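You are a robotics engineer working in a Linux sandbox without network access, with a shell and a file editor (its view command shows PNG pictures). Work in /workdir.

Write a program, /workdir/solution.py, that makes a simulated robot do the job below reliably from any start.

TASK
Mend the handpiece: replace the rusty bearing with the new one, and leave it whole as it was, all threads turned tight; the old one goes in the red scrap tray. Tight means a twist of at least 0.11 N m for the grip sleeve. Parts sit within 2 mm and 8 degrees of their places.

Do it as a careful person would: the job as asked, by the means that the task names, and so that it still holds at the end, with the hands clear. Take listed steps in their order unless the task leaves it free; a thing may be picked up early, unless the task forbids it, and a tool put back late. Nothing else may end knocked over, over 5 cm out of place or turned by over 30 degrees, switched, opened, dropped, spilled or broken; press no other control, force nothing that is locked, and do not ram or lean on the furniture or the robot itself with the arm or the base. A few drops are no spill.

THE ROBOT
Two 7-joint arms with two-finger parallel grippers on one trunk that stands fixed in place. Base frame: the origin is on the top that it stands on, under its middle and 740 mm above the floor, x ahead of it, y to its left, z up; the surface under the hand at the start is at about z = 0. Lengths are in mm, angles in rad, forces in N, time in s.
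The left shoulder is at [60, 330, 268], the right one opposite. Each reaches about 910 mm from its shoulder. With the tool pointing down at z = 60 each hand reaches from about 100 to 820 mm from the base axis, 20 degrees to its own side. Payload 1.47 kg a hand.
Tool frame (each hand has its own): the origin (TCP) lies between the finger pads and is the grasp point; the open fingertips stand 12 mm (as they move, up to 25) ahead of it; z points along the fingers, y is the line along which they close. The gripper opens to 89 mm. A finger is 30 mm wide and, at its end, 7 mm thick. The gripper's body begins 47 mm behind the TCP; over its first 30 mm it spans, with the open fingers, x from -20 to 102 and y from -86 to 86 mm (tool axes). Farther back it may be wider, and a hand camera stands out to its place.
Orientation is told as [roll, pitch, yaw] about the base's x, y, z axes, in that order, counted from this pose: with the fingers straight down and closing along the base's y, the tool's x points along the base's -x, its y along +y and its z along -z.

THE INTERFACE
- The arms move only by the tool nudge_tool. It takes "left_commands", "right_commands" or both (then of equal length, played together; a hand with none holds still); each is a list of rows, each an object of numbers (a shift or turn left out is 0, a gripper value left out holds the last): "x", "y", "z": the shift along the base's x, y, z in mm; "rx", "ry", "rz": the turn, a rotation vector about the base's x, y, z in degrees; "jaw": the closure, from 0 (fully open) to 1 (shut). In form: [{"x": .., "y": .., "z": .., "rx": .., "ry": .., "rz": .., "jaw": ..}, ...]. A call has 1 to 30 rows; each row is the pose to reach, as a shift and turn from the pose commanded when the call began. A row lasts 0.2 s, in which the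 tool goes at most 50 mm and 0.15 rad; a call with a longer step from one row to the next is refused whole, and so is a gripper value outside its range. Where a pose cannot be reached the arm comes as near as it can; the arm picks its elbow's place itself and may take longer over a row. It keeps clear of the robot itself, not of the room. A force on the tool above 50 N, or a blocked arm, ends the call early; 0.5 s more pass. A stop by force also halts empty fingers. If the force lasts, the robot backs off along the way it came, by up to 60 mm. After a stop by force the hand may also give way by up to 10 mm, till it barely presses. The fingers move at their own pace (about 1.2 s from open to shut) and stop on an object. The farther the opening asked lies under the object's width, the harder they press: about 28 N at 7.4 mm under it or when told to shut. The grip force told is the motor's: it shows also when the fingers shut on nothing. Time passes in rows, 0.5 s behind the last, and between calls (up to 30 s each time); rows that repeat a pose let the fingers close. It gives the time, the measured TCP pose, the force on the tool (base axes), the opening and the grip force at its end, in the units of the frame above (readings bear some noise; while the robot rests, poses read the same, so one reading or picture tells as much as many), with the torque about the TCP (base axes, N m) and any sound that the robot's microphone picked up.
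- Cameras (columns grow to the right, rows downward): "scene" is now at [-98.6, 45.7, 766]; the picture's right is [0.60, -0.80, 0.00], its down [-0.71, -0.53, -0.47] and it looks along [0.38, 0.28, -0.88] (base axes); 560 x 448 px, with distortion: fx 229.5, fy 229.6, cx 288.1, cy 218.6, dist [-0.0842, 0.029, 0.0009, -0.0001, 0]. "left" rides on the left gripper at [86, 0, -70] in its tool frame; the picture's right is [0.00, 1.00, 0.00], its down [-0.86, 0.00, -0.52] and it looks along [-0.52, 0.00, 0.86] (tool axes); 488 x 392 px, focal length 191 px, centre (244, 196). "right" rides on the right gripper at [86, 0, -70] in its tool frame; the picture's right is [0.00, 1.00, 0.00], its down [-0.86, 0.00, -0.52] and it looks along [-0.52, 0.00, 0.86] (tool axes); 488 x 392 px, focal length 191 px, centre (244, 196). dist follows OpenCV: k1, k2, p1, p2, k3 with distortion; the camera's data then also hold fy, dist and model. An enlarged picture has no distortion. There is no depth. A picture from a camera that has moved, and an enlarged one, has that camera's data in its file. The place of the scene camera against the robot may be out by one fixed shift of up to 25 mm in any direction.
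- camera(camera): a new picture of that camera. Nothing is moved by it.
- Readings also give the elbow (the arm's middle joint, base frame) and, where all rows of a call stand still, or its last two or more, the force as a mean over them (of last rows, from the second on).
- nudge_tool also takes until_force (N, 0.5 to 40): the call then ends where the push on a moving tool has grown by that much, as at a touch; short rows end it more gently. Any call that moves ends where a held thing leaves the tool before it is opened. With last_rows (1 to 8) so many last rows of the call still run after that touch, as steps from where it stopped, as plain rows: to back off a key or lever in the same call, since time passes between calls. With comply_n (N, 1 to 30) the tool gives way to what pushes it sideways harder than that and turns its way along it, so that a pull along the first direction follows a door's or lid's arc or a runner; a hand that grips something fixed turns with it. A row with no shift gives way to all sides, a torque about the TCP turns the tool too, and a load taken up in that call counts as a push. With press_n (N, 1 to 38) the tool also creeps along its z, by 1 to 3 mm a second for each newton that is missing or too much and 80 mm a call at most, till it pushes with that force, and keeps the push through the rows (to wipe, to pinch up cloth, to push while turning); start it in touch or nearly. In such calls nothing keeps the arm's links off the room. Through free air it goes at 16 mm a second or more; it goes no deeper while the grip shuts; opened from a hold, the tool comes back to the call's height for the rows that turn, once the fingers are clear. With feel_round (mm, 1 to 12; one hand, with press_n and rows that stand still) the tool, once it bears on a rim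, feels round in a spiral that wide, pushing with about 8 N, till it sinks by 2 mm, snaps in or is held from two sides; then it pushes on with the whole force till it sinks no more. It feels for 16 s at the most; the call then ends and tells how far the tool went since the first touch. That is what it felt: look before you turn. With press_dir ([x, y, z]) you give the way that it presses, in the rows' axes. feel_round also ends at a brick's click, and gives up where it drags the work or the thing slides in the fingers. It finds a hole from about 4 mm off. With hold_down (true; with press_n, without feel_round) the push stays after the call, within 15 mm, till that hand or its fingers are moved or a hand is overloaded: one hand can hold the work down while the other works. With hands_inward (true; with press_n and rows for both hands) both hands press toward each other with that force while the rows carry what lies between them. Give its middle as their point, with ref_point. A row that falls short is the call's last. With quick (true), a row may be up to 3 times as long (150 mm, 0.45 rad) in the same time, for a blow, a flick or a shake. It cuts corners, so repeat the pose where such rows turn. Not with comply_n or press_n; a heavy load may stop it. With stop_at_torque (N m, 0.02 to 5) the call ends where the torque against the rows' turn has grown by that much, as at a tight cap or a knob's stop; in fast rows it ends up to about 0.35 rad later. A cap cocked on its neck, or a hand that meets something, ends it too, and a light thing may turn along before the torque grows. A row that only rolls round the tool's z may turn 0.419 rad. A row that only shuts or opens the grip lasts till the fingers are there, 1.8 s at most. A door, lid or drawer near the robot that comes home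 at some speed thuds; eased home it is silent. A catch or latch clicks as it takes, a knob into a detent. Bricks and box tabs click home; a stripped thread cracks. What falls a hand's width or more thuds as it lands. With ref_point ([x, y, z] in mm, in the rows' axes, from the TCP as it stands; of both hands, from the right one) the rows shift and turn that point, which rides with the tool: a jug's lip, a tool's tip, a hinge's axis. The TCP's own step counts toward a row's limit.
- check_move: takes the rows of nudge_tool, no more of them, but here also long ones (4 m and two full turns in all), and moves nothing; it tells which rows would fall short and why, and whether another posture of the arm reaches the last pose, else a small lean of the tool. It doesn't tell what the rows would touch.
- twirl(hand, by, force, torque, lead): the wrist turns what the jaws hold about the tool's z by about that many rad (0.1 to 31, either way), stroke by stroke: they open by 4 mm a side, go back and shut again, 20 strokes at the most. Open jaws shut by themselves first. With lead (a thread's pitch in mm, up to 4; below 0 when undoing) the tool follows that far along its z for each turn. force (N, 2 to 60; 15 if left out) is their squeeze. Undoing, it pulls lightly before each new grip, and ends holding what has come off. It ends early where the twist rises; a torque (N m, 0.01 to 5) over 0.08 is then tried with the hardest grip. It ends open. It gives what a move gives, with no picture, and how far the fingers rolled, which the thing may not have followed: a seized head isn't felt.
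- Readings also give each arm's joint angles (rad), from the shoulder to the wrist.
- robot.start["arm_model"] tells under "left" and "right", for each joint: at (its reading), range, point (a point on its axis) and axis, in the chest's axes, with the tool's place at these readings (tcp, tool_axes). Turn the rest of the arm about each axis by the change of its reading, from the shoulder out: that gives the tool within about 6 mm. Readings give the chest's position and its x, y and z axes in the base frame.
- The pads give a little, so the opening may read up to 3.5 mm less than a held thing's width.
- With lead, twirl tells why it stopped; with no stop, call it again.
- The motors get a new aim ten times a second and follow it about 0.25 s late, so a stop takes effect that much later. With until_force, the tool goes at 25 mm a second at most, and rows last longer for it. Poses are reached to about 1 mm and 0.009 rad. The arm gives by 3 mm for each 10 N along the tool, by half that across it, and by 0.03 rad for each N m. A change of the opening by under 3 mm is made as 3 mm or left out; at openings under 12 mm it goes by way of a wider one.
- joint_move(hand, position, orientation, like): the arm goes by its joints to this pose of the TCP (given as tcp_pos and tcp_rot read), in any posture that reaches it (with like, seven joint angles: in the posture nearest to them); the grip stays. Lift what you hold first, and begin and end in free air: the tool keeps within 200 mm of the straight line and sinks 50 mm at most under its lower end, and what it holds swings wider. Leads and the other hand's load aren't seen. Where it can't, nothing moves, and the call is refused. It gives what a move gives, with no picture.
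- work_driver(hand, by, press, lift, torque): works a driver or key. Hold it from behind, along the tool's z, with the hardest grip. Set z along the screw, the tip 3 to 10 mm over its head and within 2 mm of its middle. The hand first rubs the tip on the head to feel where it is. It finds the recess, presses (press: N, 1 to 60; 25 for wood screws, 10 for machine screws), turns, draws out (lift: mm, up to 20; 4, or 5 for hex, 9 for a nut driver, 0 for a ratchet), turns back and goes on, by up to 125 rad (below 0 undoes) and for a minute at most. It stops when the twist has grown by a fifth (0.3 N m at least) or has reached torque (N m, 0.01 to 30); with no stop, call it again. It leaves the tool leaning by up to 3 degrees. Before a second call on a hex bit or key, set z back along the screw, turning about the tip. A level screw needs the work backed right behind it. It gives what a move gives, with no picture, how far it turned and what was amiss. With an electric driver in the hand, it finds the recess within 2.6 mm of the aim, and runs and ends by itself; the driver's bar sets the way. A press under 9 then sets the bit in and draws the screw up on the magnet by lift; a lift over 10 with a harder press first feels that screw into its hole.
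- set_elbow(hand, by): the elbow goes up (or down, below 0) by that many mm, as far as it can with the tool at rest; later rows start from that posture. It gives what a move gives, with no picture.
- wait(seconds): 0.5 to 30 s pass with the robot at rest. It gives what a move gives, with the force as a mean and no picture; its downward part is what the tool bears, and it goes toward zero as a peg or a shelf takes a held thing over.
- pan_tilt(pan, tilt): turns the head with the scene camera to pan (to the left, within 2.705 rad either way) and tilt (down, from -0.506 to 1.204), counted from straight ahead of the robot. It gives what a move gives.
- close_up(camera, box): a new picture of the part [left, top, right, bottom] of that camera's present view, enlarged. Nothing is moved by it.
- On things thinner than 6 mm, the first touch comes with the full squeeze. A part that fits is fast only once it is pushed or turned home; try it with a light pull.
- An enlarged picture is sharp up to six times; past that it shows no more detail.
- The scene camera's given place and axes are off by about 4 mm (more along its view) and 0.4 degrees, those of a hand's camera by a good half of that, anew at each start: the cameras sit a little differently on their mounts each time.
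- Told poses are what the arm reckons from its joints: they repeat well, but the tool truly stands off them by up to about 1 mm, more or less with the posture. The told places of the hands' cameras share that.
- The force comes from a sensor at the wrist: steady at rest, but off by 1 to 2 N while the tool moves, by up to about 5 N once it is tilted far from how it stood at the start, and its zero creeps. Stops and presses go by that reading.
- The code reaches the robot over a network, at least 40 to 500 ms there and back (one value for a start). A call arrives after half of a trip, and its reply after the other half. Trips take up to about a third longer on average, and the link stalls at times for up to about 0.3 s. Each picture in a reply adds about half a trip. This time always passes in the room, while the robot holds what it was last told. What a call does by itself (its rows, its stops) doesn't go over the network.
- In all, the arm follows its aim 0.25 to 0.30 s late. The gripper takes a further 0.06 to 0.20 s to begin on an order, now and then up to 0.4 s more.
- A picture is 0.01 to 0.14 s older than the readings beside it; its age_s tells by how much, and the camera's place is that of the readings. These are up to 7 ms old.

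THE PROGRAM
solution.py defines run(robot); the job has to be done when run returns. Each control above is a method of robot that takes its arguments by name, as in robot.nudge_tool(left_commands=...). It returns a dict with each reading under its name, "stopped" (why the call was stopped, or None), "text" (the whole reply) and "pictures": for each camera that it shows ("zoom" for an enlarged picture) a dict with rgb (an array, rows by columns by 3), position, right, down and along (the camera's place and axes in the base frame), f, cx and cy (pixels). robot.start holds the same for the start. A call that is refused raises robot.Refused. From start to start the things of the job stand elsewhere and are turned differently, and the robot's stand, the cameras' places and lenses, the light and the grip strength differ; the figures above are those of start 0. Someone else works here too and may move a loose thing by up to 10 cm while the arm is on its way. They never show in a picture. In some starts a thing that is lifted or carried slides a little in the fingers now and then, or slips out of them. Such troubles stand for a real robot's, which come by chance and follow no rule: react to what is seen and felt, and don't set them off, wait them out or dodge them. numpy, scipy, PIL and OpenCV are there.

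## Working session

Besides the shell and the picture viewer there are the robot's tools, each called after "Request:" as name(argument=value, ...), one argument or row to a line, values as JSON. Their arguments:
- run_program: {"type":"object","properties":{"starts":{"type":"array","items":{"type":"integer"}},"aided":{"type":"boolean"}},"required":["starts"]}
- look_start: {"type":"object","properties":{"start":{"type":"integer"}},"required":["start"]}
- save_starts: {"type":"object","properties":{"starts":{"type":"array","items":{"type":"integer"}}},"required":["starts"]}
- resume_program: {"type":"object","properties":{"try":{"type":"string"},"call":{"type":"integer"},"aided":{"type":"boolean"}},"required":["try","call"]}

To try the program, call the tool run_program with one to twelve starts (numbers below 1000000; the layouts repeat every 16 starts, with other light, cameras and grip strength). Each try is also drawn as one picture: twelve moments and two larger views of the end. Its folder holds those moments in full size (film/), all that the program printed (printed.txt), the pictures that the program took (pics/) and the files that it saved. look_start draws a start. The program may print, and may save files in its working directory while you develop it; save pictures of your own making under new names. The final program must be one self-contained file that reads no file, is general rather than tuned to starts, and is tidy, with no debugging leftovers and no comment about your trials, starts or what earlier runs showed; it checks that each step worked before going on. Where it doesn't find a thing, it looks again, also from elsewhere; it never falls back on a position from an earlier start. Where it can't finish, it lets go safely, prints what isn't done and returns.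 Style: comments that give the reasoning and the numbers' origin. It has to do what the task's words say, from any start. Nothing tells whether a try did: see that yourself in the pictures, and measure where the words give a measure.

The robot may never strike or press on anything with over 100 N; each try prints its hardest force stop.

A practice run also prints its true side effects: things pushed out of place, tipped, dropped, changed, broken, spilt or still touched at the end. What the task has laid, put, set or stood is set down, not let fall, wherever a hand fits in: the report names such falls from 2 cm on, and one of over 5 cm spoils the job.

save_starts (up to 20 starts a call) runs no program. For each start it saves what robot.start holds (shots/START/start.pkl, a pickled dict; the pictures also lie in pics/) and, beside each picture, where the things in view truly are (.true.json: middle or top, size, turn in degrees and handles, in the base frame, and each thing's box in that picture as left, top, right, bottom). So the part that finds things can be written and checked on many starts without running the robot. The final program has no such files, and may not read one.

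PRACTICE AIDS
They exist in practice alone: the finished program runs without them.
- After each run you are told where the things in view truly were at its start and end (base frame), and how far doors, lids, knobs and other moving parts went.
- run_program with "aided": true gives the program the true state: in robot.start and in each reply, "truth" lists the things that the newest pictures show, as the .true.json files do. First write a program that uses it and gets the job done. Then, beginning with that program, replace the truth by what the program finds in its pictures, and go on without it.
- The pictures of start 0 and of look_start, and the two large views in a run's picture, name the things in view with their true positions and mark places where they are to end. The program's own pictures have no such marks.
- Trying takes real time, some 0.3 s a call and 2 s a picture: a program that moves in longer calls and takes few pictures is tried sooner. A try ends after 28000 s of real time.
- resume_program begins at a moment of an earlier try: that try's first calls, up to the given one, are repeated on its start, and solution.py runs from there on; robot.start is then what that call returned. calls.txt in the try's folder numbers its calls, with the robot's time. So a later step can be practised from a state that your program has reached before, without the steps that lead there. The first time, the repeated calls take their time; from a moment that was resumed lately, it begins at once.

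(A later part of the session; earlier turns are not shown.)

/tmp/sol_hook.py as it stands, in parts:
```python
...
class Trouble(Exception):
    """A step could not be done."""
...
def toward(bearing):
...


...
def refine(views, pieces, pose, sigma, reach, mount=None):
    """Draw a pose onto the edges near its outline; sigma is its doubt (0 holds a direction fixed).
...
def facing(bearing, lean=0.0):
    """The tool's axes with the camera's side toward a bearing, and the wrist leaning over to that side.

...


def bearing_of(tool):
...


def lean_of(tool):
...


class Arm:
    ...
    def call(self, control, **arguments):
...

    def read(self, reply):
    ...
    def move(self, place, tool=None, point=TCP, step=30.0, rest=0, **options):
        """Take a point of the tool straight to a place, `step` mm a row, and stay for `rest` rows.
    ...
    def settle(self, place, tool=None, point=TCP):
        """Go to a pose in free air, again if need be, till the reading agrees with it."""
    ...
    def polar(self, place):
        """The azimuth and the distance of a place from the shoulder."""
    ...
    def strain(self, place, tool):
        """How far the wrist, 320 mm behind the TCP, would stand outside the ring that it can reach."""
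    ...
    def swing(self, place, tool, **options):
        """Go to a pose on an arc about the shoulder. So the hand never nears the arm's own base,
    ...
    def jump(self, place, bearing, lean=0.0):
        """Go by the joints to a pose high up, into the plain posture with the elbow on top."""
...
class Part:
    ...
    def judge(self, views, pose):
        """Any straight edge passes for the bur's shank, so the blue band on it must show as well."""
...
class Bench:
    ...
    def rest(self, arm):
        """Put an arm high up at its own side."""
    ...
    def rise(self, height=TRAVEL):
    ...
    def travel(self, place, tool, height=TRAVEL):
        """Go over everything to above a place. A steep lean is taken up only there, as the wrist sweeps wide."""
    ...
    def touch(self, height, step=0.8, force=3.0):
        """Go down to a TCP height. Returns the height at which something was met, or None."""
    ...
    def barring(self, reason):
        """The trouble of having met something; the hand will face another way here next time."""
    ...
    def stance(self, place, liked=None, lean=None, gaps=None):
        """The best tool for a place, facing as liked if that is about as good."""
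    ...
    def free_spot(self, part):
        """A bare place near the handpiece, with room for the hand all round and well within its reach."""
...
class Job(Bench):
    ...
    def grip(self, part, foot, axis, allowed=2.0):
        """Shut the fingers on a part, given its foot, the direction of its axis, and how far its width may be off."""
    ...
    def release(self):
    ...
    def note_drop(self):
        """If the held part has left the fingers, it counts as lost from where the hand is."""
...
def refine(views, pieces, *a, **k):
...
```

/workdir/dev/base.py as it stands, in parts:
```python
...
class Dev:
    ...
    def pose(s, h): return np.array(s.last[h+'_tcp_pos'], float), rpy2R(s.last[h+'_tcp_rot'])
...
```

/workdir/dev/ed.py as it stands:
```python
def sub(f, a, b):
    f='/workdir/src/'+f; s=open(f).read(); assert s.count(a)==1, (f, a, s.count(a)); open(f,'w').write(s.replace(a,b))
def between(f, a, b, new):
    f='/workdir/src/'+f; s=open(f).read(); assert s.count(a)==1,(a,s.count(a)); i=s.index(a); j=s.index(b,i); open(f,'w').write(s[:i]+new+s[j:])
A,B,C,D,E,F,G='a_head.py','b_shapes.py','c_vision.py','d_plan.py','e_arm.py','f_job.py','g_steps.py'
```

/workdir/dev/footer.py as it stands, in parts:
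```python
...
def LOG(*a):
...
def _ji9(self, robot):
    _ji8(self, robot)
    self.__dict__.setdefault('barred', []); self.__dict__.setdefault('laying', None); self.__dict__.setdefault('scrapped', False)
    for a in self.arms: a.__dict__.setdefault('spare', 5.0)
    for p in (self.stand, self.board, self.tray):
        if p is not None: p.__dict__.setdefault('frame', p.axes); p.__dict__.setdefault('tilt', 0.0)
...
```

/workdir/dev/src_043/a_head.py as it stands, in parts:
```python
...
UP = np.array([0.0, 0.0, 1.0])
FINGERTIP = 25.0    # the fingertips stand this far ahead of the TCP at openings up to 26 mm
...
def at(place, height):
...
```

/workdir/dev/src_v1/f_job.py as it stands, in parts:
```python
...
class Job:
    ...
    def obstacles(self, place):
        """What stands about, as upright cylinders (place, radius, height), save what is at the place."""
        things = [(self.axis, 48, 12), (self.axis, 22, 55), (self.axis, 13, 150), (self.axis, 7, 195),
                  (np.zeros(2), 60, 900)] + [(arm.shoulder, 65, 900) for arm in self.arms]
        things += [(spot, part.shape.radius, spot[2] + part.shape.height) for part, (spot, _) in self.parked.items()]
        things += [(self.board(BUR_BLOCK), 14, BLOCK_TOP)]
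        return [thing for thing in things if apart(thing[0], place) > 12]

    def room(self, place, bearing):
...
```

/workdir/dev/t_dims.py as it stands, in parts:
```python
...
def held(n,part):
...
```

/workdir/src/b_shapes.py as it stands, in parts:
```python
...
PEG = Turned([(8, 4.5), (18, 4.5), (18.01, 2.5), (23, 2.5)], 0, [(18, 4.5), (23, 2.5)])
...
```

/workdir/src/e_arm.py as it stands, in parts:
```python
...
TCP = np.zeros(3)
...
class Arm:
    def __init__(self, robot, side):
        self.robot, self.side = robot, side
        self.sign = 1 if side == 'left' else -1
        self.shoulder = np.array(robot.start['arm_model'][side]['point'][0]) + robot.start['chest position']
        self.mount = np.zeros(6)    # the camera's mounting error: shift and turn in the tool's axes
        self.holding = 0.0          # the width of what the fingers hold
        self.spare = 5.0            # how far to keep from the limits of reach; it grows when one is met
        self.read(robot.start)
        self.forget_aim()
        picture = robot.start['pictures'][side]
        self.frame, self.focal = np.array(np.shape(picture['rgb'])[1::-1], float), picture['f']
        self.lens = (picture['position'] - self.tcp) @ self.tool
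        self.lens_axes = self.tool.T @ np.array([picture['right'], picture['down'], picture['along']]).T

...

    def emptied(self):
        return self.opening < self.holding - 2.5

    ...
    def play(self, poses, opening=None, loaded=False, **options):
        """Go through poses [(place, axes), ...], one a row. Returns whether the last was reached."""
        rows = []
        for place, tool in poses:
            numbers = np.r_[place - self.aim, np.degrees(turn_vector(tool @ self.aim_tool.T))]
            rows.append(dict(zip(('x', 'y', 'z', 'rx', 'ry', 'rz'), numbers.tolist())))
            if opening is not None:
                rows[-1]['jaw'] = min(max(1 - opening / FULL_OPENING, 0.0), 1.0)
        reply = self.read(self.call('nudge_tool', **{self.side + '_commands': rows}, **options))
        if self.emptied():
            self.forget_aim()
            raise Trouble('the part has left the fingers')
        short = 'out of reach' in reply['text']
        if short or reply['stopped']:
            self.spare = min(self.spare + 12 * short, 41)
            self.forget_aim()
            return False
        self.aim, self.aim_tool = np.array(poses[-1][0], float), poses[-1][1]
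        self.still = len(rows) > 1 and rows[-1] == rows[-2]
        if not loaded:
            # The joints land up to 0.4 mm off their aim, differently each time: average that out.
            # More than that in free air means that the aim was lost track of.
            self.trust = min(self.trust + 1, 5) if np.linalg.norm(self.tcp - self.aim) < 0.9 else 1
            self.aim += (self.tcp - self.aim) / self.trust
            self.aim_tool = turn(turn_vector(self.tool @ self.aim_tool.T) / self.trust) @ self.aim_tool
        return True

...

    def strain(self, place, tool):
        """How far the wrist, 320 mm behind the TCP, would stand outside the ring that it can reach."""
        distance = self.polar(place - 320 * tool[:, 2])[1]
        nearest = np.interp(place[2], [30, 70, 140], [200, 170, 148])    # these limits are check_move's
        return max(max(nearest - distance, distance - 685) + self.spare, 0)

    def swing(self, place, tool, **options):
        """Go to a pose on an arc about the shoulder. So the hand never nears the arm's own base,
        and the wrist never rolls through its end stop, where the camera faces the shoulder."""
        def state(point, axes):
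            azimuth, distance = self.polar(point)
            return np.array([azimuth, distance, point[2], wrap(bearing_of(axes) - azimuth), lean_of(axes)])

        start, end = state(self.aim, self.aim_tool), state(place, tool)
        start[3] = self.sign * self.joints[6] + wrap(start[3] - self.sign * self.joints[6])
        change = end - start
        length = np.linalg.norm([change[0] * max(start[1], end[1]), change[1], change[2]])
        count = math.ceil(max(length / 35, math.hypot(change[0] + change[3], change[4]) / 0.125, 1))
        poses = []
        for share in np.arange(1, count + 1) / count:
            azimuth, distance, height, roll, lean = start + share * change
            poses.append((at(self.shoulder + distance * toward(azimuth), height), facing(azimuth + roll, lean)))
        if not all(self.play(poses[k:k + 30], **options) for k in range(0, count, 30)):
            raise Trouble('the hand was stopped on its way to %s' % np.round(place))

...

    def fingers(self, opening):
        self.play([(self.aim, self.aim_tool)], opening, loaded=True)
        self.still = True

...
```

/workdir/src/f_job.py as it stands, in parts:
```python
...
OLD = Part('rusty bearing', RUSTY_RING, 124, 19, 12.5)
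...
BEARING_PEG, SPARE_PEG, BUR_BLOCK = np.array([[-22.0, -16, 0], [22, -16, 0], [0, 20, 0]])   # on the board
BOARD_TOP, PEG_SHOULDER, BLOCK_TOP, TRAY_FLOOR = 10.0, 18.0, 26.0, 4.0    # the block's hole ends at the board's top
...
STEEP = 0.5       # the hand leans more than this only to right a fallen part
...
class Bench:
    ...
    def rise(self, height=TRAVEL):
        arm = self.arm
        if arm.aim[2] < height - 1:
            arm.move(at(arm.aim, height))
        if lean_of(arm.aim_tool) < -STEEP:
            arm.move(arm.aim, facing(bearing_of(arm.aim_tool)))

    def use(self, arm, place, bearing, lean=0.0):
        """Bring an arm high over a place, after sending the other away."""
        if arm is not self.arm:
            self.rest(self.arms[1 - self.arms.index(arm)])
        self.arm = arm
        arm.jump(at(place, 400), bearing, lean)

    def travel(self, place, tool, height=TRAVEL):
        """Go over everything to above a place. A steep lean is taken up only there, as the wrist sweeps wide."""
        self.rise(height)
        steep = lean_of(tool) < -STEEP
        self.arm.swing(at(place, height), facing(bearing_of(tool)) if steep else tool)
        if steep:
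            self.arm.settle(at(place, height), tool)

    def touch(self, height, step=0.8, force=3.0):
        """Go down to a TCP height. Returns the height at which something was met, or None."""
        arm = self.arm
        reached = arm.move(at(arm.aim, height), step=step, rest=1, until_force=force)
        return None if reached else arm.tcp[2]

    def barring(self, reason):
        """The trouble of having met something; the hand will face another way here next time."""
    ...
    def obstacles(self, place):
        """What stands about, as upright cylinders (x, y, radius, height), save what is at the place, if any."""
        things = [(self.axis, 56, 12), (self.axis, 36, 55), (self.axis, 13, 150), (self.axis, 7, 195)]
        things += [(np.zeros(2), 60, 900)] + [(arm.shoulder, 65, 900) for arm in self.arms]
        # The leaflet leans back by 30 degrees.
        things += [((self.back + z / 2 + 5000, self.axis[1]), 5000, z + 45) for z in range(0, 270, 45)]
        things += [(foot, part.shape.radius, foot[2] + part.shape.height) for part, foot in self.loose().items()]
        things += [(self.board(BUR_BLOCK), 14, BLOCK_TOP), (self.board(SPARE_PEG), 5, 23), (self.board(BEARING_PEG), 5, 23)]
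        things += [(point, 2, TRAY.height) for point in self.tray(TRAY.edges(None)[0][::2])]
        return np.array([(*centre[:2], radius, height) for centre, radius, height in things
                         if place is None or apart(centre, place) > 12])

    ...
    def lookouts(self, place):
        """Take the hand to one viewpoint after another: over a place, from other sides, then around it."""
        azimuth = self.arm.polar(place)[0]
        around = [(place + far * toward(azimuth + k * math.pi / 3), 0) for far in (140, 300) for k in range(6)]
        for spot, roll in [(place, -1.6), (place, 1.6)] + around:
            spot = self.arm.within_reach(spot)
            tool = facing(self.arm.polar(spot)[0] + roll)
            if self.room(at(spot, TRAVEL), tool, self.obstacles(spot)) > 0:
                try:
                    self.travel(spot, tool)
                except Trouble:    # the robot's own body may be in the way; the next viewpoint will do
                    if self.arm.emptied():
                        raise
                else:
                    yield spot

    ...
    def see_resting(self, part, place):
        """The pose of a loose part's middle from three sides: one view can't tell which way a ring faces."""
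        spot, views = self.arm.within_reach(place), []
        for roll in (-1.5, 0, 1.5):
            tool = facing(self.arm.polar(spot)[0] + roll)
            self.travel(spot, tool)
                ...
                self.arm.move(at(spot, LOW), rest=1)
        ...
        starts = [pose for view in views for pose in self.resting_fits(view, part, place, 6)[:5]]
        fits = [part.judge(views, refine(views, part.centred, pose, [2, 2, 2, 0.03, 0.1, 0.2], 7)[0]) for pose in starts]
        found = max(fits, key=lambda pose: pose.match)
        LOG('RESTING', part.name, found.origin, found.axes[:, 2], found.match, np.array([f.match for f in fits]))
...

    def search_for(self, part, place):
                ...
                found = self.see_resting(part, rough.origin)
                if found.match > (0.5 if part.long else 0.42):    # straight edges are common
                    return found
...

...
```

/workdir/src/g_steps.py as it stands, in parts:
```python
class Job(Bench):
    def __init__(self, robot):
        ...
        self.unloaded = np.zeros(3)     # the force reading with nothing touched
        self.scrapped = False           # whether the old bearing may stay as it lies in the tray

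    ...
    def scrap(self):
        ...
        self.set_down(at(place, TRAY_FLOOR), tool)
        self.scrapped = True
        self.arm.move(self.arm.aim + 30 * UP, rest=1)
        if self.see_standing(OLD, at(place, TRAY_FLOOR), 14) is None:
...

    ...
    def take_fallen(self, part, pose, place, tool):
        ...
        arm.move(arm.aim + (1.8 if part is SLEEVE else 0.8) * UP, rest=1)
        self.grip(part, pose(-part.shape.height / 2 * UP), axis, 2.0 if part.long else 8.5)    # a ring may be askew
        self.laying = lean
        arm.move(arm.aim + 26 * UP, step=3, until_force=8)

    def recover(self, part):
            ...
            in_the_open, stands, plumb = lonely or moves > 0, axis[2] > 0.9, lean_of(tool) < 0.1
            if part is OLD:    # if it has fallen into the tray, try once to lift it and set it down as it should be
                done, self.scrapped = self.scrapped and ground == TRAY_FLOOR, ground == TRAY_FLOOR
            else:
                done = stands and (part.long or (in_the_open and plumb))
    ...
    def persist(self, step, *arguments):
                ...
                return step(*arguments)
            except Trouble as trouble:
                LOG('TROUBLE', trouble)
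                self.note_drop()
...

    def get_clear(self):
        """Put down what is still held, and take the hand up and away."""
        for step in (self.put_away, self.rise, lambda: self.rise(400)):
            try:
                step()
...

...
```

```bash
cd /workdir && cp -r src dev/src_045 && cat > /tmp/e.py <<'E'
from ed import *
between(E, '    def strain(self, place, tool):', '    def swing(', '''    def strain(self, place, tool):
        """How far the wrist would stand outside the shell that it reaches, between the folded and the stretched arm.

        By the arm's model the wrist is 247 mm behind the TCP and 76 mm aside, toward the shoulder.
        """
        behind = place - 247 * tool[:, 2] - self.shoulder
        along = behind @ tool[:, 2]
        distance = math.hypot(np.linalg.norm(behind - along * tool[:, 2]) - 76, along)
        return max(max(129 - distance, distance - 648) + self.spare, 0)

''')
sub(E, "self.spare = 5.0            #", "self.spare = 6.0            #")
sub(E, '''        short = 'out of reach' in reply['text']
        if short or reply['stopped']:
            self.spare = min(self.spare + 12 * short, 41)
''', '''        if self.fell_short() or reply['stopped']:
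            self.spare = min(self.spare + 10 * self.fell_short(), 36)
''')
sub(E, '''    def emptied(self):''', '''    def fell_short(self):
        return 'out of reach' in self.reply['text']

    def emptied(self):''')
sub(E, '''    def fingers(self, opening):''', '''    def load(self):
        """The weight that the hand bears, as a mean at rest."""
        self.read(self.call('wait', seconds=1.5))
        return -self.force[2]

    def fingers(self, opening):''')
sub(F, '''        self.rise(height)
        steep = lean_of(tool) < -STEEP
        self.arm.swing(at(place, height), facing(bearing_of(tool)) if steep else tool)
        if steep:
            self.arm.settle(at(place, height), tool)
''', '''        arm = self.arm
        self.rise(height)
        if abs(arm.joints[2]) > 1.7:    # left to itself, the elbow wanders till a joint is at its end
            azimuth, distance = arm.polar(arm.aim)
            high = at(arm.shoulder + np.clip(distance, 250, 500) * toward(azimuth), 400)
            arm.swing(high, facing(azimuth))
            arm.jump(high, azimuth)
        steep = lean_of(tool) < -STEEP
        arm.swing(at(place, height), facing(bearing_of(tool)) if steep else tool)
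        if steep:
            arm.settle(at(place, height), tool)
''')
sub(F, '''        reached = arm.move(at(arm.aim, height), step=step, rest=1, until_force=force)
''', '''        reached = arm.move(at(arm.aim, height), step=step, rest=1, until_force=force)
        if arm.fell_short():
            raise Trouble('the hand does not reach down to %s' % np.round(at(arm.tcp, height)))
''')
sub(F, "if found.match > (0.5 if part.long else 0.42):", "if found.match > (0.5 if part.long else 0.47):")
sub(G, "self.scrapped = False           # whether the old bearing may stay as it lies in the tray",
       "self.tray_tries = 2             # tries left to lift the old bearing if it falls into the tray")
sub(G, "        self.scrapped = True\n", "        self.tray_tries = 0\n")
sub(G, '''            if part is OLD:    # if it has fallen into the tray, try once to lift it and set it down as it should be
                done, self.scrapped = self.scrapped and ground == TRAY_FLOOR, ground == TRAY_FLOOR
''', '''            if part is OLD:    # even if it has fallen into the tray, it is better lifted and set down
                done = ground == TRAY_FLOOR and self.tray_tries <= 0
                self.tray_tries -= ground == TRAY_FLOOR
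''')
sub(G, '''        self.grip(part, pose(-part.shape.height / 2 * UP), axis, 2.0 if part.long else 8.5)    # a ring may be askew
        self.laying = lean
        arm.move(arm.aim + 26 * UP, step=3, until_force=8)
''', '''        empty = arm.load()
        self.grip(part, pose(-part.shape.height / 2 * UP), axis, 2.0 if part.long else 8.5)    # a ring may be askew
        self.laying = lean
        arm.move(arm.aim + 14 * UP, step=3, rest=1, until_force=8)
        if arm.load() > empty + 0.45:    # every part is lighter than that; the board weighs 0.7 N
            self.touch(arm.aim[2] - 16)
            self.release()
            raise self.barring('the fingers took hold of more than the %s' % part.name)
        arm.move(arm.aim + 12 * UP, step=3, until_force=8)
''')
sub(G, '''    def get_clear(self):
        """Put down what is still held, and take the hand up and away."""
        for step in (self.put_away, self.rise, lambda: self.rise(400)):
''', '''    def let_go(self):
        """Lower what could not be put away till it rests on something, and open the fingers."""
        if self.held:
            spot = self.free_spot(self.held)
            self.travel(spot, self.stance(at(spot, self.held.lead)))
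            self.touch(FINGERTIP - 2, step=4, force=4)
            self.release()

    def get_clear(self):
        """Put down what is still held, and take the hand up and away."""
        for step in (self.put_away, self.let_go, self.rise, lambda: self.rise(400)):
''')
E
./py /tmp/e.py && sed -i "s/self.__dict__.setdefault('scrapped', False)/self.__dict__.setdefault('tray_tries', 2)/" dev/footer.py && cat > dev/final.py <<'E'
"""src/* without the development lines -> solution.py (or the path given)."""
import glob, re, sys, ast
text = ''.join(open(f).read() for f in sorted(glob.glob('/workdir/src/[a-z]_*.py')))
lines = [l for l in text.split('\n') if not l.rstrip().endswith('#DEV') and not l.lstrip().startswith('LOG(')]
text = '\n'.join(lines).replace('            except Trouble as trouble:\n                self.note_drop()', '            except Trouble:\n                self.note_drop()')
ast.parse(text)
open(sys.argv[1] if len(sys.argv) > 1 else '/workdir/solution.py', 'w').write(text)
for n, l in enumerate(text.split('\n'), 1):
    if len(l) > 120: print('long', n, len(l))
# names assigned in a function and never read
tree = ast.parse(text)
for f in ast.walk(tree):
    if isinstance(f, ast.FunctionDef):
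        stores = {n.id for n in ast.walk(f) if isinstance(n, ast.Name) and isinstance(n.ctx, ast.Store)} | {a.arg for a in f.args.args}
        loads = {n.id for n in ast.walk(f) if isinstance(n, ast.Name) and isinstance(n.ctx, ast.Load)}
        for s in stores - loads - {'_', 'self'}: print('unused', f.name, s)
words = re.findall(r'\w+', text)
for n in ast.walk(tree):
    names = [n.name] if isinstance(n, (ast.FunctionDef, ast.ClassDef)) else [n.attr] if isinstance(n, ast.Attribute) and isinstance(n.ctx, ast.Store) else [n.id] if isinstance(n, ast.Name) and n.id.isupper() else []
    for w in names:
        if words.count(w) < 2 and w != 'run': print('once', w)
print(len(lines), 'lines')
E
./py dev/final.py; cat src/b_shapes.py src/c_vision.py src/d_plan.py
```

```text
long 802 124
long 1008 121
unused edges eye
once __call__
1646 lines
# ------------------------------------------------------------------------------------------------
# Shapes. Each gives the edges that an eye would see, as points and tangents in its own frame.
# The sizes are the parts' own, as measured in enlarged pictures.
# ------------------------------------------------------------------------------------------------

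class Turned:
    """A part of revolution that stands on its origin."""

    def __init__(self, outline, bore, circles):
        self.z, self.r = np.array(outline, float).T      # (height, outer radius) from the foot up
        self.bore = bore                                 # radius of the hole through it
        self.circles = circles                           # (height, radius) of its sharp edges
        self.height, self.radius = self.z[-1], self.r.max()

    def above(self, height):
        """The part without what lies under a height."""
        outline = [(height, np.interp(height, self.z, self.r))] + [p for p in zip(self.z, self.r) if p[0] > height]
        return Turned(outline, self.bore, [circle for circle in self.circles if circle[0] >= height])

    def edges(self, eye):
        points, tangents = [], []
        for z, r in self.circles:
            a = np.linspace(0, 2 * math.pi, int(12 + 8 * r), endpoint=False)
            points.append(np.c_[r * np.cos(a), r * np.sin(a), np.full_like(a, z)])
            tangents.append(np.c_[-np.sin(a), np.cos(a), 0 * a])
        # The outline against the background: where the line of sight grazes the surface.
        z = np.arange(self.z[0] + 0.4, self.height - 0.3, max(0.7, self.height / 45))
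        r = np.interp(z, self.z, self.r)
        slope = (np.interp(z + 0.2, self.z, self.r) - np.interp(z - 0.2, self.z, self.r)) / 0.4
        cosine = (r + slope * (eye[2] - z)) / max(math.hypot(eye[0], eye[1]), 1e-3)
        z, r, slope, cosine = (v[np.abs(cosine) < 0.95] for v in (z, r, slope, cosine))
        for side in (-1, 1):
            a = math.atan2(eye[1], eye[0]) + side * np.arccos(cosine)
            points.append(np.c_[r * np.cos(a), r * np.sin(a), z])
            tangents.append(unit(np.c_[slope * np.cos(a), slope * np.sin(a), np.ones_like(a)]))
        return np.vstack(points), np.vstack(tangents)

    def contains(self, points):
        r = np.hypot(points[..., 0], points[..., 1])
        outer = np.interp(points[..., 2], self.z, self.r, left=0, right=0)
        return (r < outer - 0.12) & (r > self.bore)


class Slab:
    """A block with cut corners that stands on its origin; only its upper rim shows well."""

    def __init__(self, length, width, height, corner):
        self.half, self.height, self.corner = np.array([length, width]) / 2, height, corner

    def edges(self, eye):
        (u, v), c = self.half, self.corner
        ring = np.array([(u, v - c), (u - c, v), (c - u, v), (-u, v - c),
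                         (-u, c - v), (c - u, -v), (u - c, -v), (u, c - v)])
        points, tangents = [], []
        for a, b in zip(ring, np.roll(ring, -1, axis=0)):
            count = max(1, round(24 * np.linalg.norm(b - a) / (u + v)))
            for share in (np.arange(count) + 0.5) / count:
                points.append(at(a + share * (b - a), self.height))
                tangents.append(at(unit(b - a), 0))
        return np.array(points), np.array(tangents)

    def contains(self, points):
        flat = np.abs(points[..., :2])
        return ((flat < self.half - 0.2).all(-1) & (flat.sum(-1) < self.half.sum() - self.corner - 0.2)
                & (points[..., 2] > 0) & (points[..., 2] < self.height - 0.2))


MOTOR = Turned([(50, 13), (86, 13), (86.01, 8.25), (92, 8.25), (92.01, 6.2), (97, 6.2), (97.01, 4.65),
                (124, 4.65)], 0, [(86, 13), (124, 4.65)])
SPINDLE = Turned([(124, 3), (160.5, 3), (161, 2.5)], 0, [(160.5, 3), (161, 2.5), (161, 1.9)])
RUSTY_RING = Turned([(0, 6.1), (0.4, 6.5), (4.6, 6.5), (5, 6.1)], 3.0, [(0.4, 6.5), (5, 6.15), (5, 3.3)])
SEALED_RING = Turned([(0, 6.1), (0.4, 6.5), (4.6, 6.5), (5, 6.1)], 3.0,
                     [(0.4, 6.5), (5, 6.15), (5, 5.55), (5, 4.2)])
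BRASS_RING = Turned([(0, 5.6), (0.4, 6), (7.6, 6), (8, 5.6)], 3.1, [(0.4, 6), (7.6, 6), (8, 5.55), (8, 3.7)])
TUBE = Turned([(0, 12.3), (20, 12), (28, 11.5), (40, 10.75), (52, 9.5), (64, 7.0)], 3.2,
              [(0, 12.3), (64, 7.0), (64, 3.4)])
NOSE = Turned([(0, 6.4), (8, 6.4), (10, 4.9)], 3.1, [(0, 3.8), (0.1, 6.4), (10, 4.9), (10, 3.2)])
CUTTER = Turned([(0, 1.175), (39, 1.175), (41, 2.5), (44, 3.2), (47, 3.0), (50, 2.0), (52, 0.5)], 0,
                [(30, 1.175), (32, 1.175)])
PLATE = Slab(83.4, 75.4, 8, 4)
BLOCK = Slab(19.4, 19.4, 26, 3)
FUNNEL = Turned([(25.9, 0), (26, 0)], 0, [(26, 3.5)])
PEG = Turned([(8, 4.5), (18, 4.5), (18.01, 2.5), (23, 2.5)], 0, [(18, 4.5), (23, 2.5)])
TRAY = Slab(90, 70, 20, 3)


# ------------------------------------------------------------------------------------------------
# Seeing: pictures, and shapes fitted to their edges.
# ------------------------------------------------------------------------------------------------

MOUNT_DOUBT = np.array([2.0] * 3 + [0.003] * 3)    # a hand camera sits about 2 mm and 0.25 degrees off


class View:
    """An enlarged picture of a hand camera, with the tool's pose and the camera's mounting error."""

    def __init__(self, picture, arm):
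        self.rgb = np.asarray(picture['rgb'], np.float32)
        self.focal, self.centre = picture['f'], np.array([picture['cx'], picture['cy']]) - 0.5
        # The camera's pose is reckoned from the tool's, as it is the tool that must meet what is seen.
        self.tcp, self.tool, self.opening = arm.tcp, arm.tool, arm.opening
        self.lens, self.lens_axes = arm.lens, arm.lens_axes
        self.remount(arm.mount)
        # The square root evens out the grain between dark and bright places.
        self.tone = cv2.GaussianBlur(np.sqrt(self.rgb + 4), (0, 0), 1.0)
        gx, gy = (cv2.Sobel(self.tone, cv2.CV_32F, *order) / 8 for order in ((1, 0), (0, 1)))
        power = (gx * gx + gy * gy).sum(-1)
        self.grain = math.sqrt(max(np.median(power), 1e-4))
        # Edge directions as doubled angles, so that dark-to-light and light-to-dark count alike,
        # and scaled by the contrast around, so that faint edges count nearly as much as bold ones.
        self.grainlines = (np.dstack([(gx * gx - gy * gy).sum(-1), 2 * (gx * gy).sum(-1)])
                           / (cv2.GaussianBlur(power, (0, 0), 2.5) + (2.5 * self.grain) ** 2)[..., None])

    def remount(self, mount):
        """Correct the told camera pose by a shift and a turn in the tool's axes."""
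        self.eye = self.tcp + self.tool @ (self.lens + mount[:3])
        self.axes = self.tool @ turn(mount[3:]) @ self.lens_axes

    def project(self, points):
        local = (points - self.eye) @ self.axes
        return self.centre + self.focal * local[..., :2] / np.maximum(local[..., 2:], 1)

    def inside(self, pixels, margin=0):
        size = np.array(self.rgb.shape[1::-1])
        return ((pixels >= margin) & (pixels <= size - 1 - margin)).all(-1)

    def in_fingers(self, points):
        """Whether points lie in the fingers (30 wide, 9 thick at the tip, thicker behind) or their pads."""
        x, y, z = np.moveaxis((points - self.tcp) @ self.tool, -1, 0)
        side = np.abs(y) - self.opening / 2
        return (np.abs(x) < 15) & (z < FINGERTIP) & (side > -0.4) & (side < 9 + 0.5 * (FINGERTIP - z))

    def behind_fingers(self, points):
        """Whether far points lie in the part of the picture that the fingers take up."""
        x, y, z = np.moveaxis((points - self.eye) @ self.tool, -1, 0)
        scale = (FINGERTIP - self.lens[2]) / np.maximum(z, 1)    # to where the rays pass the fingertips
        ahead = self.lens[0] + scale * x - 18
        return (ahead < 0) & (np.abs(scale * y) < self.opening / 2 + 16 - ahead)

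    def outline(self, points, tangents):
        """The pixels of edge points and the normals of the edges there."""
        pixels = self.project(points)
        along = unit(self.project(points + 0.05 * tangents) - pixels + 1e-9)
        return pixels, np.c_[-along[:, 1], along[:, 0]]

    def snap(self, pixels, normals, reach):
        """How far along its normal the nearest clear edge lies from each pixel, and how clear it is."""
        steps = np.arange(-reach - 1.5, reach + 1.6, 0.5)
        along = np.c_[normals[:, 1], -normals[:, 0]]
        line = pixels[:, None] + steps[:, None] * normals[:, None]
        tone = sum(sample(self.tone, line + k * along[:, None]) for k in (-2, 0, 2)) / 3
        slope = np.linalg.norm(tone[:, 2:] - tone[:, :-2], axis=-1)
        middle = slope[:, 1:-1]
        peaks = middle * ((middle >= slope[:, :-2]) & (middle > slope[:, 2:]))
        best = np.argmax(peaks * np.exp(-(steps[2:-2] / reach) ** 2), axis=1)
        rows = np.arange(len(pixels))
        before, top, after = (slope[rows, best + k] for k in (0, 1, 2))
        fine = np.clip((after - before) / np.maximum(2 * (2 * top - before - after), 1e-6), -0.5, 0.5)
        peak = peaks[rows, best]
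        return steps[best + 2] + 0.5 * fine, peak ** 2 / (peak ** 2 + (2 * self.grain) ** 2)


def sample(image, pixels):
    pixels = pixels.astype(np.float32)
    return cv2.remap(image, pixels[..., 0], pixels[..., 1], cv2.INTER_LINEAR, borderMode=cv2.BORDER_REPLICATE)


def doubled(normals):
    return np.c_[normals[:, 0] ** 2 - normals[:, 1] ** 2, 2 * normals[:, 0] * normals[:, 1]]


class Pose:
    """Where a thing stands and how it is turned; `match` tells how well it fitted a picture.

    A fallen thing is tilted about the y of its frame, so that the frame can stay level.
    """

    def __init__(self, origin, frame=None, match=0.0, tilt=0.0):
        self.origin = np.array(origin, float)
        self.frame = np.eye(3) if frame is None else frame
        self.axes = self.frame @ turn([0, tilt, 0]) if tilt else self.frame
        self.match, self.tilt = match, tilt

    def __call__(self, points):
        return self.origin + np.asarray(points, float) @ self.axes.T

    def moved(self, step):
        """Shifted along and turned about the axes of its frame."""
        return Pose(self.origin + self.frame @ step[:3], self.frame @ turn(step[3:]), tilt=self.tilt)

    def edges(self, pieces, view):
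        """The edges of the pieces that show in the view, in the pieces' own frame."""
        eye = (view.eye - self.origin) @ self.axes
        found = [(shape.edges(eye - offset), offset) for shape, offset in pieces]
        points = np.vstack([p + offset for (p, _), offset in found])
        tangents = np.vstack([t for (_, t), _ in found])
        rays = points + np.geomspace(0.3, 300, 110)[:, None, None] * unit(eye - points)
        hidden = [shape.contains(rays - offset) for shape, offset in pieces] + [view.in_fingers(self(rays))]
        shown = ~np.any(hidden, axis=(0, 1)) & view.inside(view.project(self(points)), 4)
        return points[shown], tangents[shown]

    def outline(self, edges, view):
        return view.outline(self(edges[0]), edges[1] @ self.axes.T)


def agreement(view, pieces, pose):
    """The share of the pieces' outline that runs along edges of the picture: 0 by chance, 1 at best."""
    pixels, normals = pose.outline(pose.edges(pieces, view), view)
    if len(pixels) < 20:
        return 0.0
    lines = sample(view.grainlines, pixels[None])[0]
    return float(np.clip((lines * doubled(normals)).sum(-1), -1, 1).mean())


def search(view, pieces, pose, span, keep=4):
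    """The likeliest poses within +-span (shifts, turns) of a pose, by trying a lattice of them."""
    edges = pose.edges(pieces, view)
    if len(edges[0]) < 20:
        return []
    edges = tuple(e[::1 + len(e) // 250] for e in edges)
    pixels = view.project(pose(edges[0]))
    # The lattice is as fine in pixels along each free direction, with about 8000 points at most.
    travel = np.array([np.linalg.norm(view.project(pose.moved(step)(edges[0])) - pixels, axis=1).mean()
                       for step in np.diag(span)])
    pitch = 2.0
    while np.prod(2 * np.ceil(travel / pitch - 1e-6) + 1) > 8000:
        pitch *= 1.15
    ticks = [np.linspace(-s, s, 2 * int(np.ceil(t / pitch - 1e-6)) + 1) for s, t in zip(span, travel)]
    shifts = np.array(list(itertools.product(*ticks[:3])))
    lines = cv2.GaussianBlur(view.grainlines, (0, 0), 0.5 * pitch)
    steps, scores = [], []
    for rotation in itertools.product(*ticks[3:]):
        turned = pose.moved(np.r_[0, 0, 0, rotation])
        normals = turned.outline(edges, view)[1]
        tried = view.project(turned(edges[0]) + (shifts @ pose.frame.T)[:, None])
        scores.append((sample(lines, tried) * doubled(normals)).sum((1, 2)))
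        steps.append(np.c_[shifts, np.tile(rotation, (len(shifts), 1))])
    steps, scores = np.vstack(steps), np.concatenate(scores)
    cells = steps * travel / np.maximum(span, 1e-9) / pitch
    found = []
    while len(found) < keep and np.isfinite(scores).any():
        best = np.argmax(scores)
        found.append((pose.moved(steps[best]), pitch))
        scores[np.abs(cells - cells[best]).max(1) < 2.5] = -np.inf
    return found


def refine(views, pieces, pose, sigma, reach, mount=None):
    """Draw a pose onto the edges near its outline; sigma is its doubt (0 holds a direction fixed).

    Given a guess at the camera's mounting error, that is solved for too and returned with the pose.
    """
    sigma = np.r_[sigma, MOUNT_DOUBT * (mount is not None)]
    free = sigma > 0
    state = np.zeros(12)

    def apply(values):
        state[free] = values * sigma[free]
        if mount is not None:
            for view in views:
                view.remount(state[6:])
        return pose.moved(state[:6])

    def misfit(values):
        now = apply(values)
        gaps = [((view.project(now(points)) - goals) * normals).sum(1) * weights
                for view, points, goals, normals, weights in pairs]
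        return np.r_[np.concatenate(gaps), values]

    values = np.r_[np.zeros(6), np.zeros(6) if mount is None else mount / MOUNT_DOUBT][free]
    for window in (reach, max(reach / 2, 2.5), 2.5, 2.0, 2.0):
        now, pairs = apply(values), []
        for view in views:
            edges = now.edges(pieces, view)
            if len(edges[0]) >= 20:
                pixels, normals = now.outline(edges, view)
                gap, clear = view.snap(pixels, normals, window)
                # Far edges are likely other things' edges. Neighbouring points err alike, so each
                # counts as good to only about 3 px.
                weights = clear / np.hypot(1, 2 * gap / window) / 3
                pairs.append((view, edges[0], pixels + gap[:, None] * normals, normals, weights))
        if pairs:
            values = least_squares(misfit, values, method='lm', max_nfev=40).x
    result = apply(values)
    result.match = float(np.mean([agreement(view, pieces, result) for view in views]))
    return result, state[6:]


def fit(view, pieces, pose, span):
    """The pose within +-span (shifts, turns) at which the pieces fit the view best."""
    span = np.array(span, float)
    fits = [refine([view], pieces, start, span, 1.5 * pitch)[0] for start, pitch in search(view, pieces, pose, span)]
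    return max(fits, key=lambda found: found.match, default=pose.moved(np.zeros(6)))


class Plan:
    """A view laid out flat as a plan of the bench, 2 mm a cell, in colours relative to the bench's grey."""

    CELL = 2.0
    # Hue (the angle in the plane of log R/G and log B/G), least strength of colour, length, width.
    LOOKS = {'holder': (math.radians(180), 0.10, 60, 60),
             'board': (math.radians(-52), 0.25, 84, 76),
             'tray': (math.radians(0), 0.45, 90, 70)}

    def __init__(self, view, centre, half, height=8):
        ticks = np.arange(-half, half + 1, self.CELL)
        self.places = np.dstack(np.meshgrid(centre[0] + ticks, centre[1] + ticks, indexing='ij'))
        self.eye, self.height = view.eye, height
        ground = np.dstack([self.places, np.full(self.places.shape[:2], height)])
        pixels = view.project(ground)
        self.seen, self.hidden = view.inside(pixels), view.behind_fingers(ground)
        logs = np.log(cv2.GaussianBlur(sample(view.rgb, pixels), (0, 0), 1.0) + 4)
        fine = logs - cv2.GaussianBlur(logs, (0, 0), 1.5)
        self.detail = np.sqrt(cv2.GaussianBlur((fine ** 2).mean(-1), (0, 0), 1.5))
        self.light = logs.mean(-1)
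        # The bench is the brightest large thing in view, so the brighter cells give its grey.
        bright = self.seen & (self.light >= np.percentile(self.light[self.seen], 55))
        colour = logs[..., [0, 2]] - logs[..., 1:2]
        colour -= np.median(colour[bright], axis=0)
        self.light -= np.median(self.light[bright])
        self.hue, self.strength = np.arctan2(colour[..., 1], colour[..., 0]), np.linalg.norm(colour, axis=-1)
        self.tint = np.linalg.norm(cv2.GaussianBlur(colour, (0, 0), 2.5), axis=-1)

    def find(self, name, count=1):
        """The best places for a rectangle of the thing's colour and size with other colours around it."""
        hue, strength, length, width = self.LOOKS[name]
        like = (np.exp(-(wrap(self.hue - hue) / 0.35) ** 2) * np.minimum(self.strength / strength, 1) ** 2
                * self.seen * (self.light > -2.2)).astype(np.float32)
        x, y = np.meshgrid(*[np.arange(-36, 37) * self.CELL] * 2, indexing='ij')
        yaws, scores = np.radians(np.arange(0, 180, 7.5)), []
        for c, s in zip(np.cos(yaws), np.sin(yaws)):
            outside = np.maximum(np.abs(c * x + s * y) - length / 2, np.abs(c * y - s * x) - width / 2)
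            body, rim = outside < 0, (outside > 2) & (outside < 14)
            scores.append(cv2.filter2D(like, -1, body / body.sum() - rim / rim.sum(), borderType=cv2.BORDER_CONSTANT))
        score, yaw, found = np.max(scores, axis=0), yaws[np.argmax(scores, axis=0)], []
        for _ in range(count):
            cell = np.unravel_index(score.argmax(), score.shape)
            found.append(Pose(at(self.places[cell], 0), turn(yaw[cell] * UP), float(score[cell])))
            score[self.gap_to(self.places[cell]) < length] = -1
        return found

    def gap_to(self, place):
        return np.linalg.norm(self.places - place[:2], axis=-1)

    def clearance(self, free):
        """How far each cell lies from the nearest one that is not free."""
        return cv2.distanceTransform(np.pad(free, 1).astype(np.uint8), cv2.DIST_L2, 5)[1:-1, 1:-1] * self.CELL

    def bench(self, place):
        """The clearance on the bare bench around a place. The floor and the leaflet are as grey as the
        bench, so the faintest edge counts, and only what hangs together with the place."""
        faintest = 0.004 + 1.5 * np.percentile(self.detail[self.seen], 20)
        clear = self.clearance(self.seen & (self.tint < 0.06) & (self.light > -1.4) & (self.detail < faintest))
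        patches = cv2.connectedComponents((clear > 25).astype(np.uint8))[1]
        return clear * np.isin(patches, patches[(self.gap_to(place) < 140) & (patches > 0)])

    def things(self, known=()):
        """The cells that show a thing other than known upright cylinders (x, y, radius, height).

        A thing has colour or sharp edges; the hand's own shadow has neither.
        """
        things = self.seen & ~self.hidden & ((self.tint > 0.15) | (self.detail > 0.025))
        for x, y, radius, height in known:
            for z in np.arange(0, min(height, 0.7 * self.eye[2]) + 5, 10):
                scale = (self.eye[2] - self.height) / (self.eye[2] - z)
                things &= self.gap_to(self.eye[:2] + scale * ((x, y) - self.eye[:2])) > scale * radius + 4
        return things

    def gaps(self, known):
        """A function that tells how far points lie from such things, seen from above; below 0 within them."""
        things = self.things(known)
        cells = self.clearance(~things) - self.clearance(things)

        def look_up(points):
            index = np.round((points[:, :2] - self.places[0, 0]) / self.CELL).astype(int)
            return cells[tuple(np.clip(index, 0, len(cells) - 1).T)]

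        return look_up

    def specks(self, count, known):
        """The places of small things, those that stand alone first."""
        fresh = self.things(known)
        detail = np.minimum(self.detail, 0.04) * fresh
        score, found = (cv2.GaussianBlur(detail, (0, 0), 2) - cv2.GaussianBlur(detail, (0, 0), 8)) * fresh, []
        while len(found) < count and score.max() > 0.004:
            found.append(at(self.places[np.unravel_index(score.argmax(), score.shape)], 0))
            score[self.gap_to(found[-1]) < 18] = 0
        return found
```

```bash
cd /workdir && cat > /tmp/e.py <<'E'
from ed import *
sub(F, '''        things += [(self.board(BUR_BLOCK), 14, BLOCK_TOP), (self.board(SPARE_PEG), 5, 23), (self.board(BEARING_PEG), 5, 23)]
''', '''        things += [(self.board(BUR_BLOCK), 14, BLOCK_TOP)]
        things += [(self.board(peg), 5, PEG.height) for peg in (SPARE_PEG, BEARING_PEG)]
''')
sub(F, '''        fits = [part.judge(views, refine(views, part.centred, pose, [2, 2, 2, 0.03, 0.1, 0.2], 7)[0]) for pose in starts]
''', '''        doubt = [2, 2, 2, 0.03, 0.1, 0.2]
        fits = [part.judge(views, refine(views, part.centred, pose, doubt, 7)[0]) for pose in starts]
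''')
E
./py /tmp/e.py && ./py dev/final.py
```

```text
unused edges eye
once __call__
1648 lines
```

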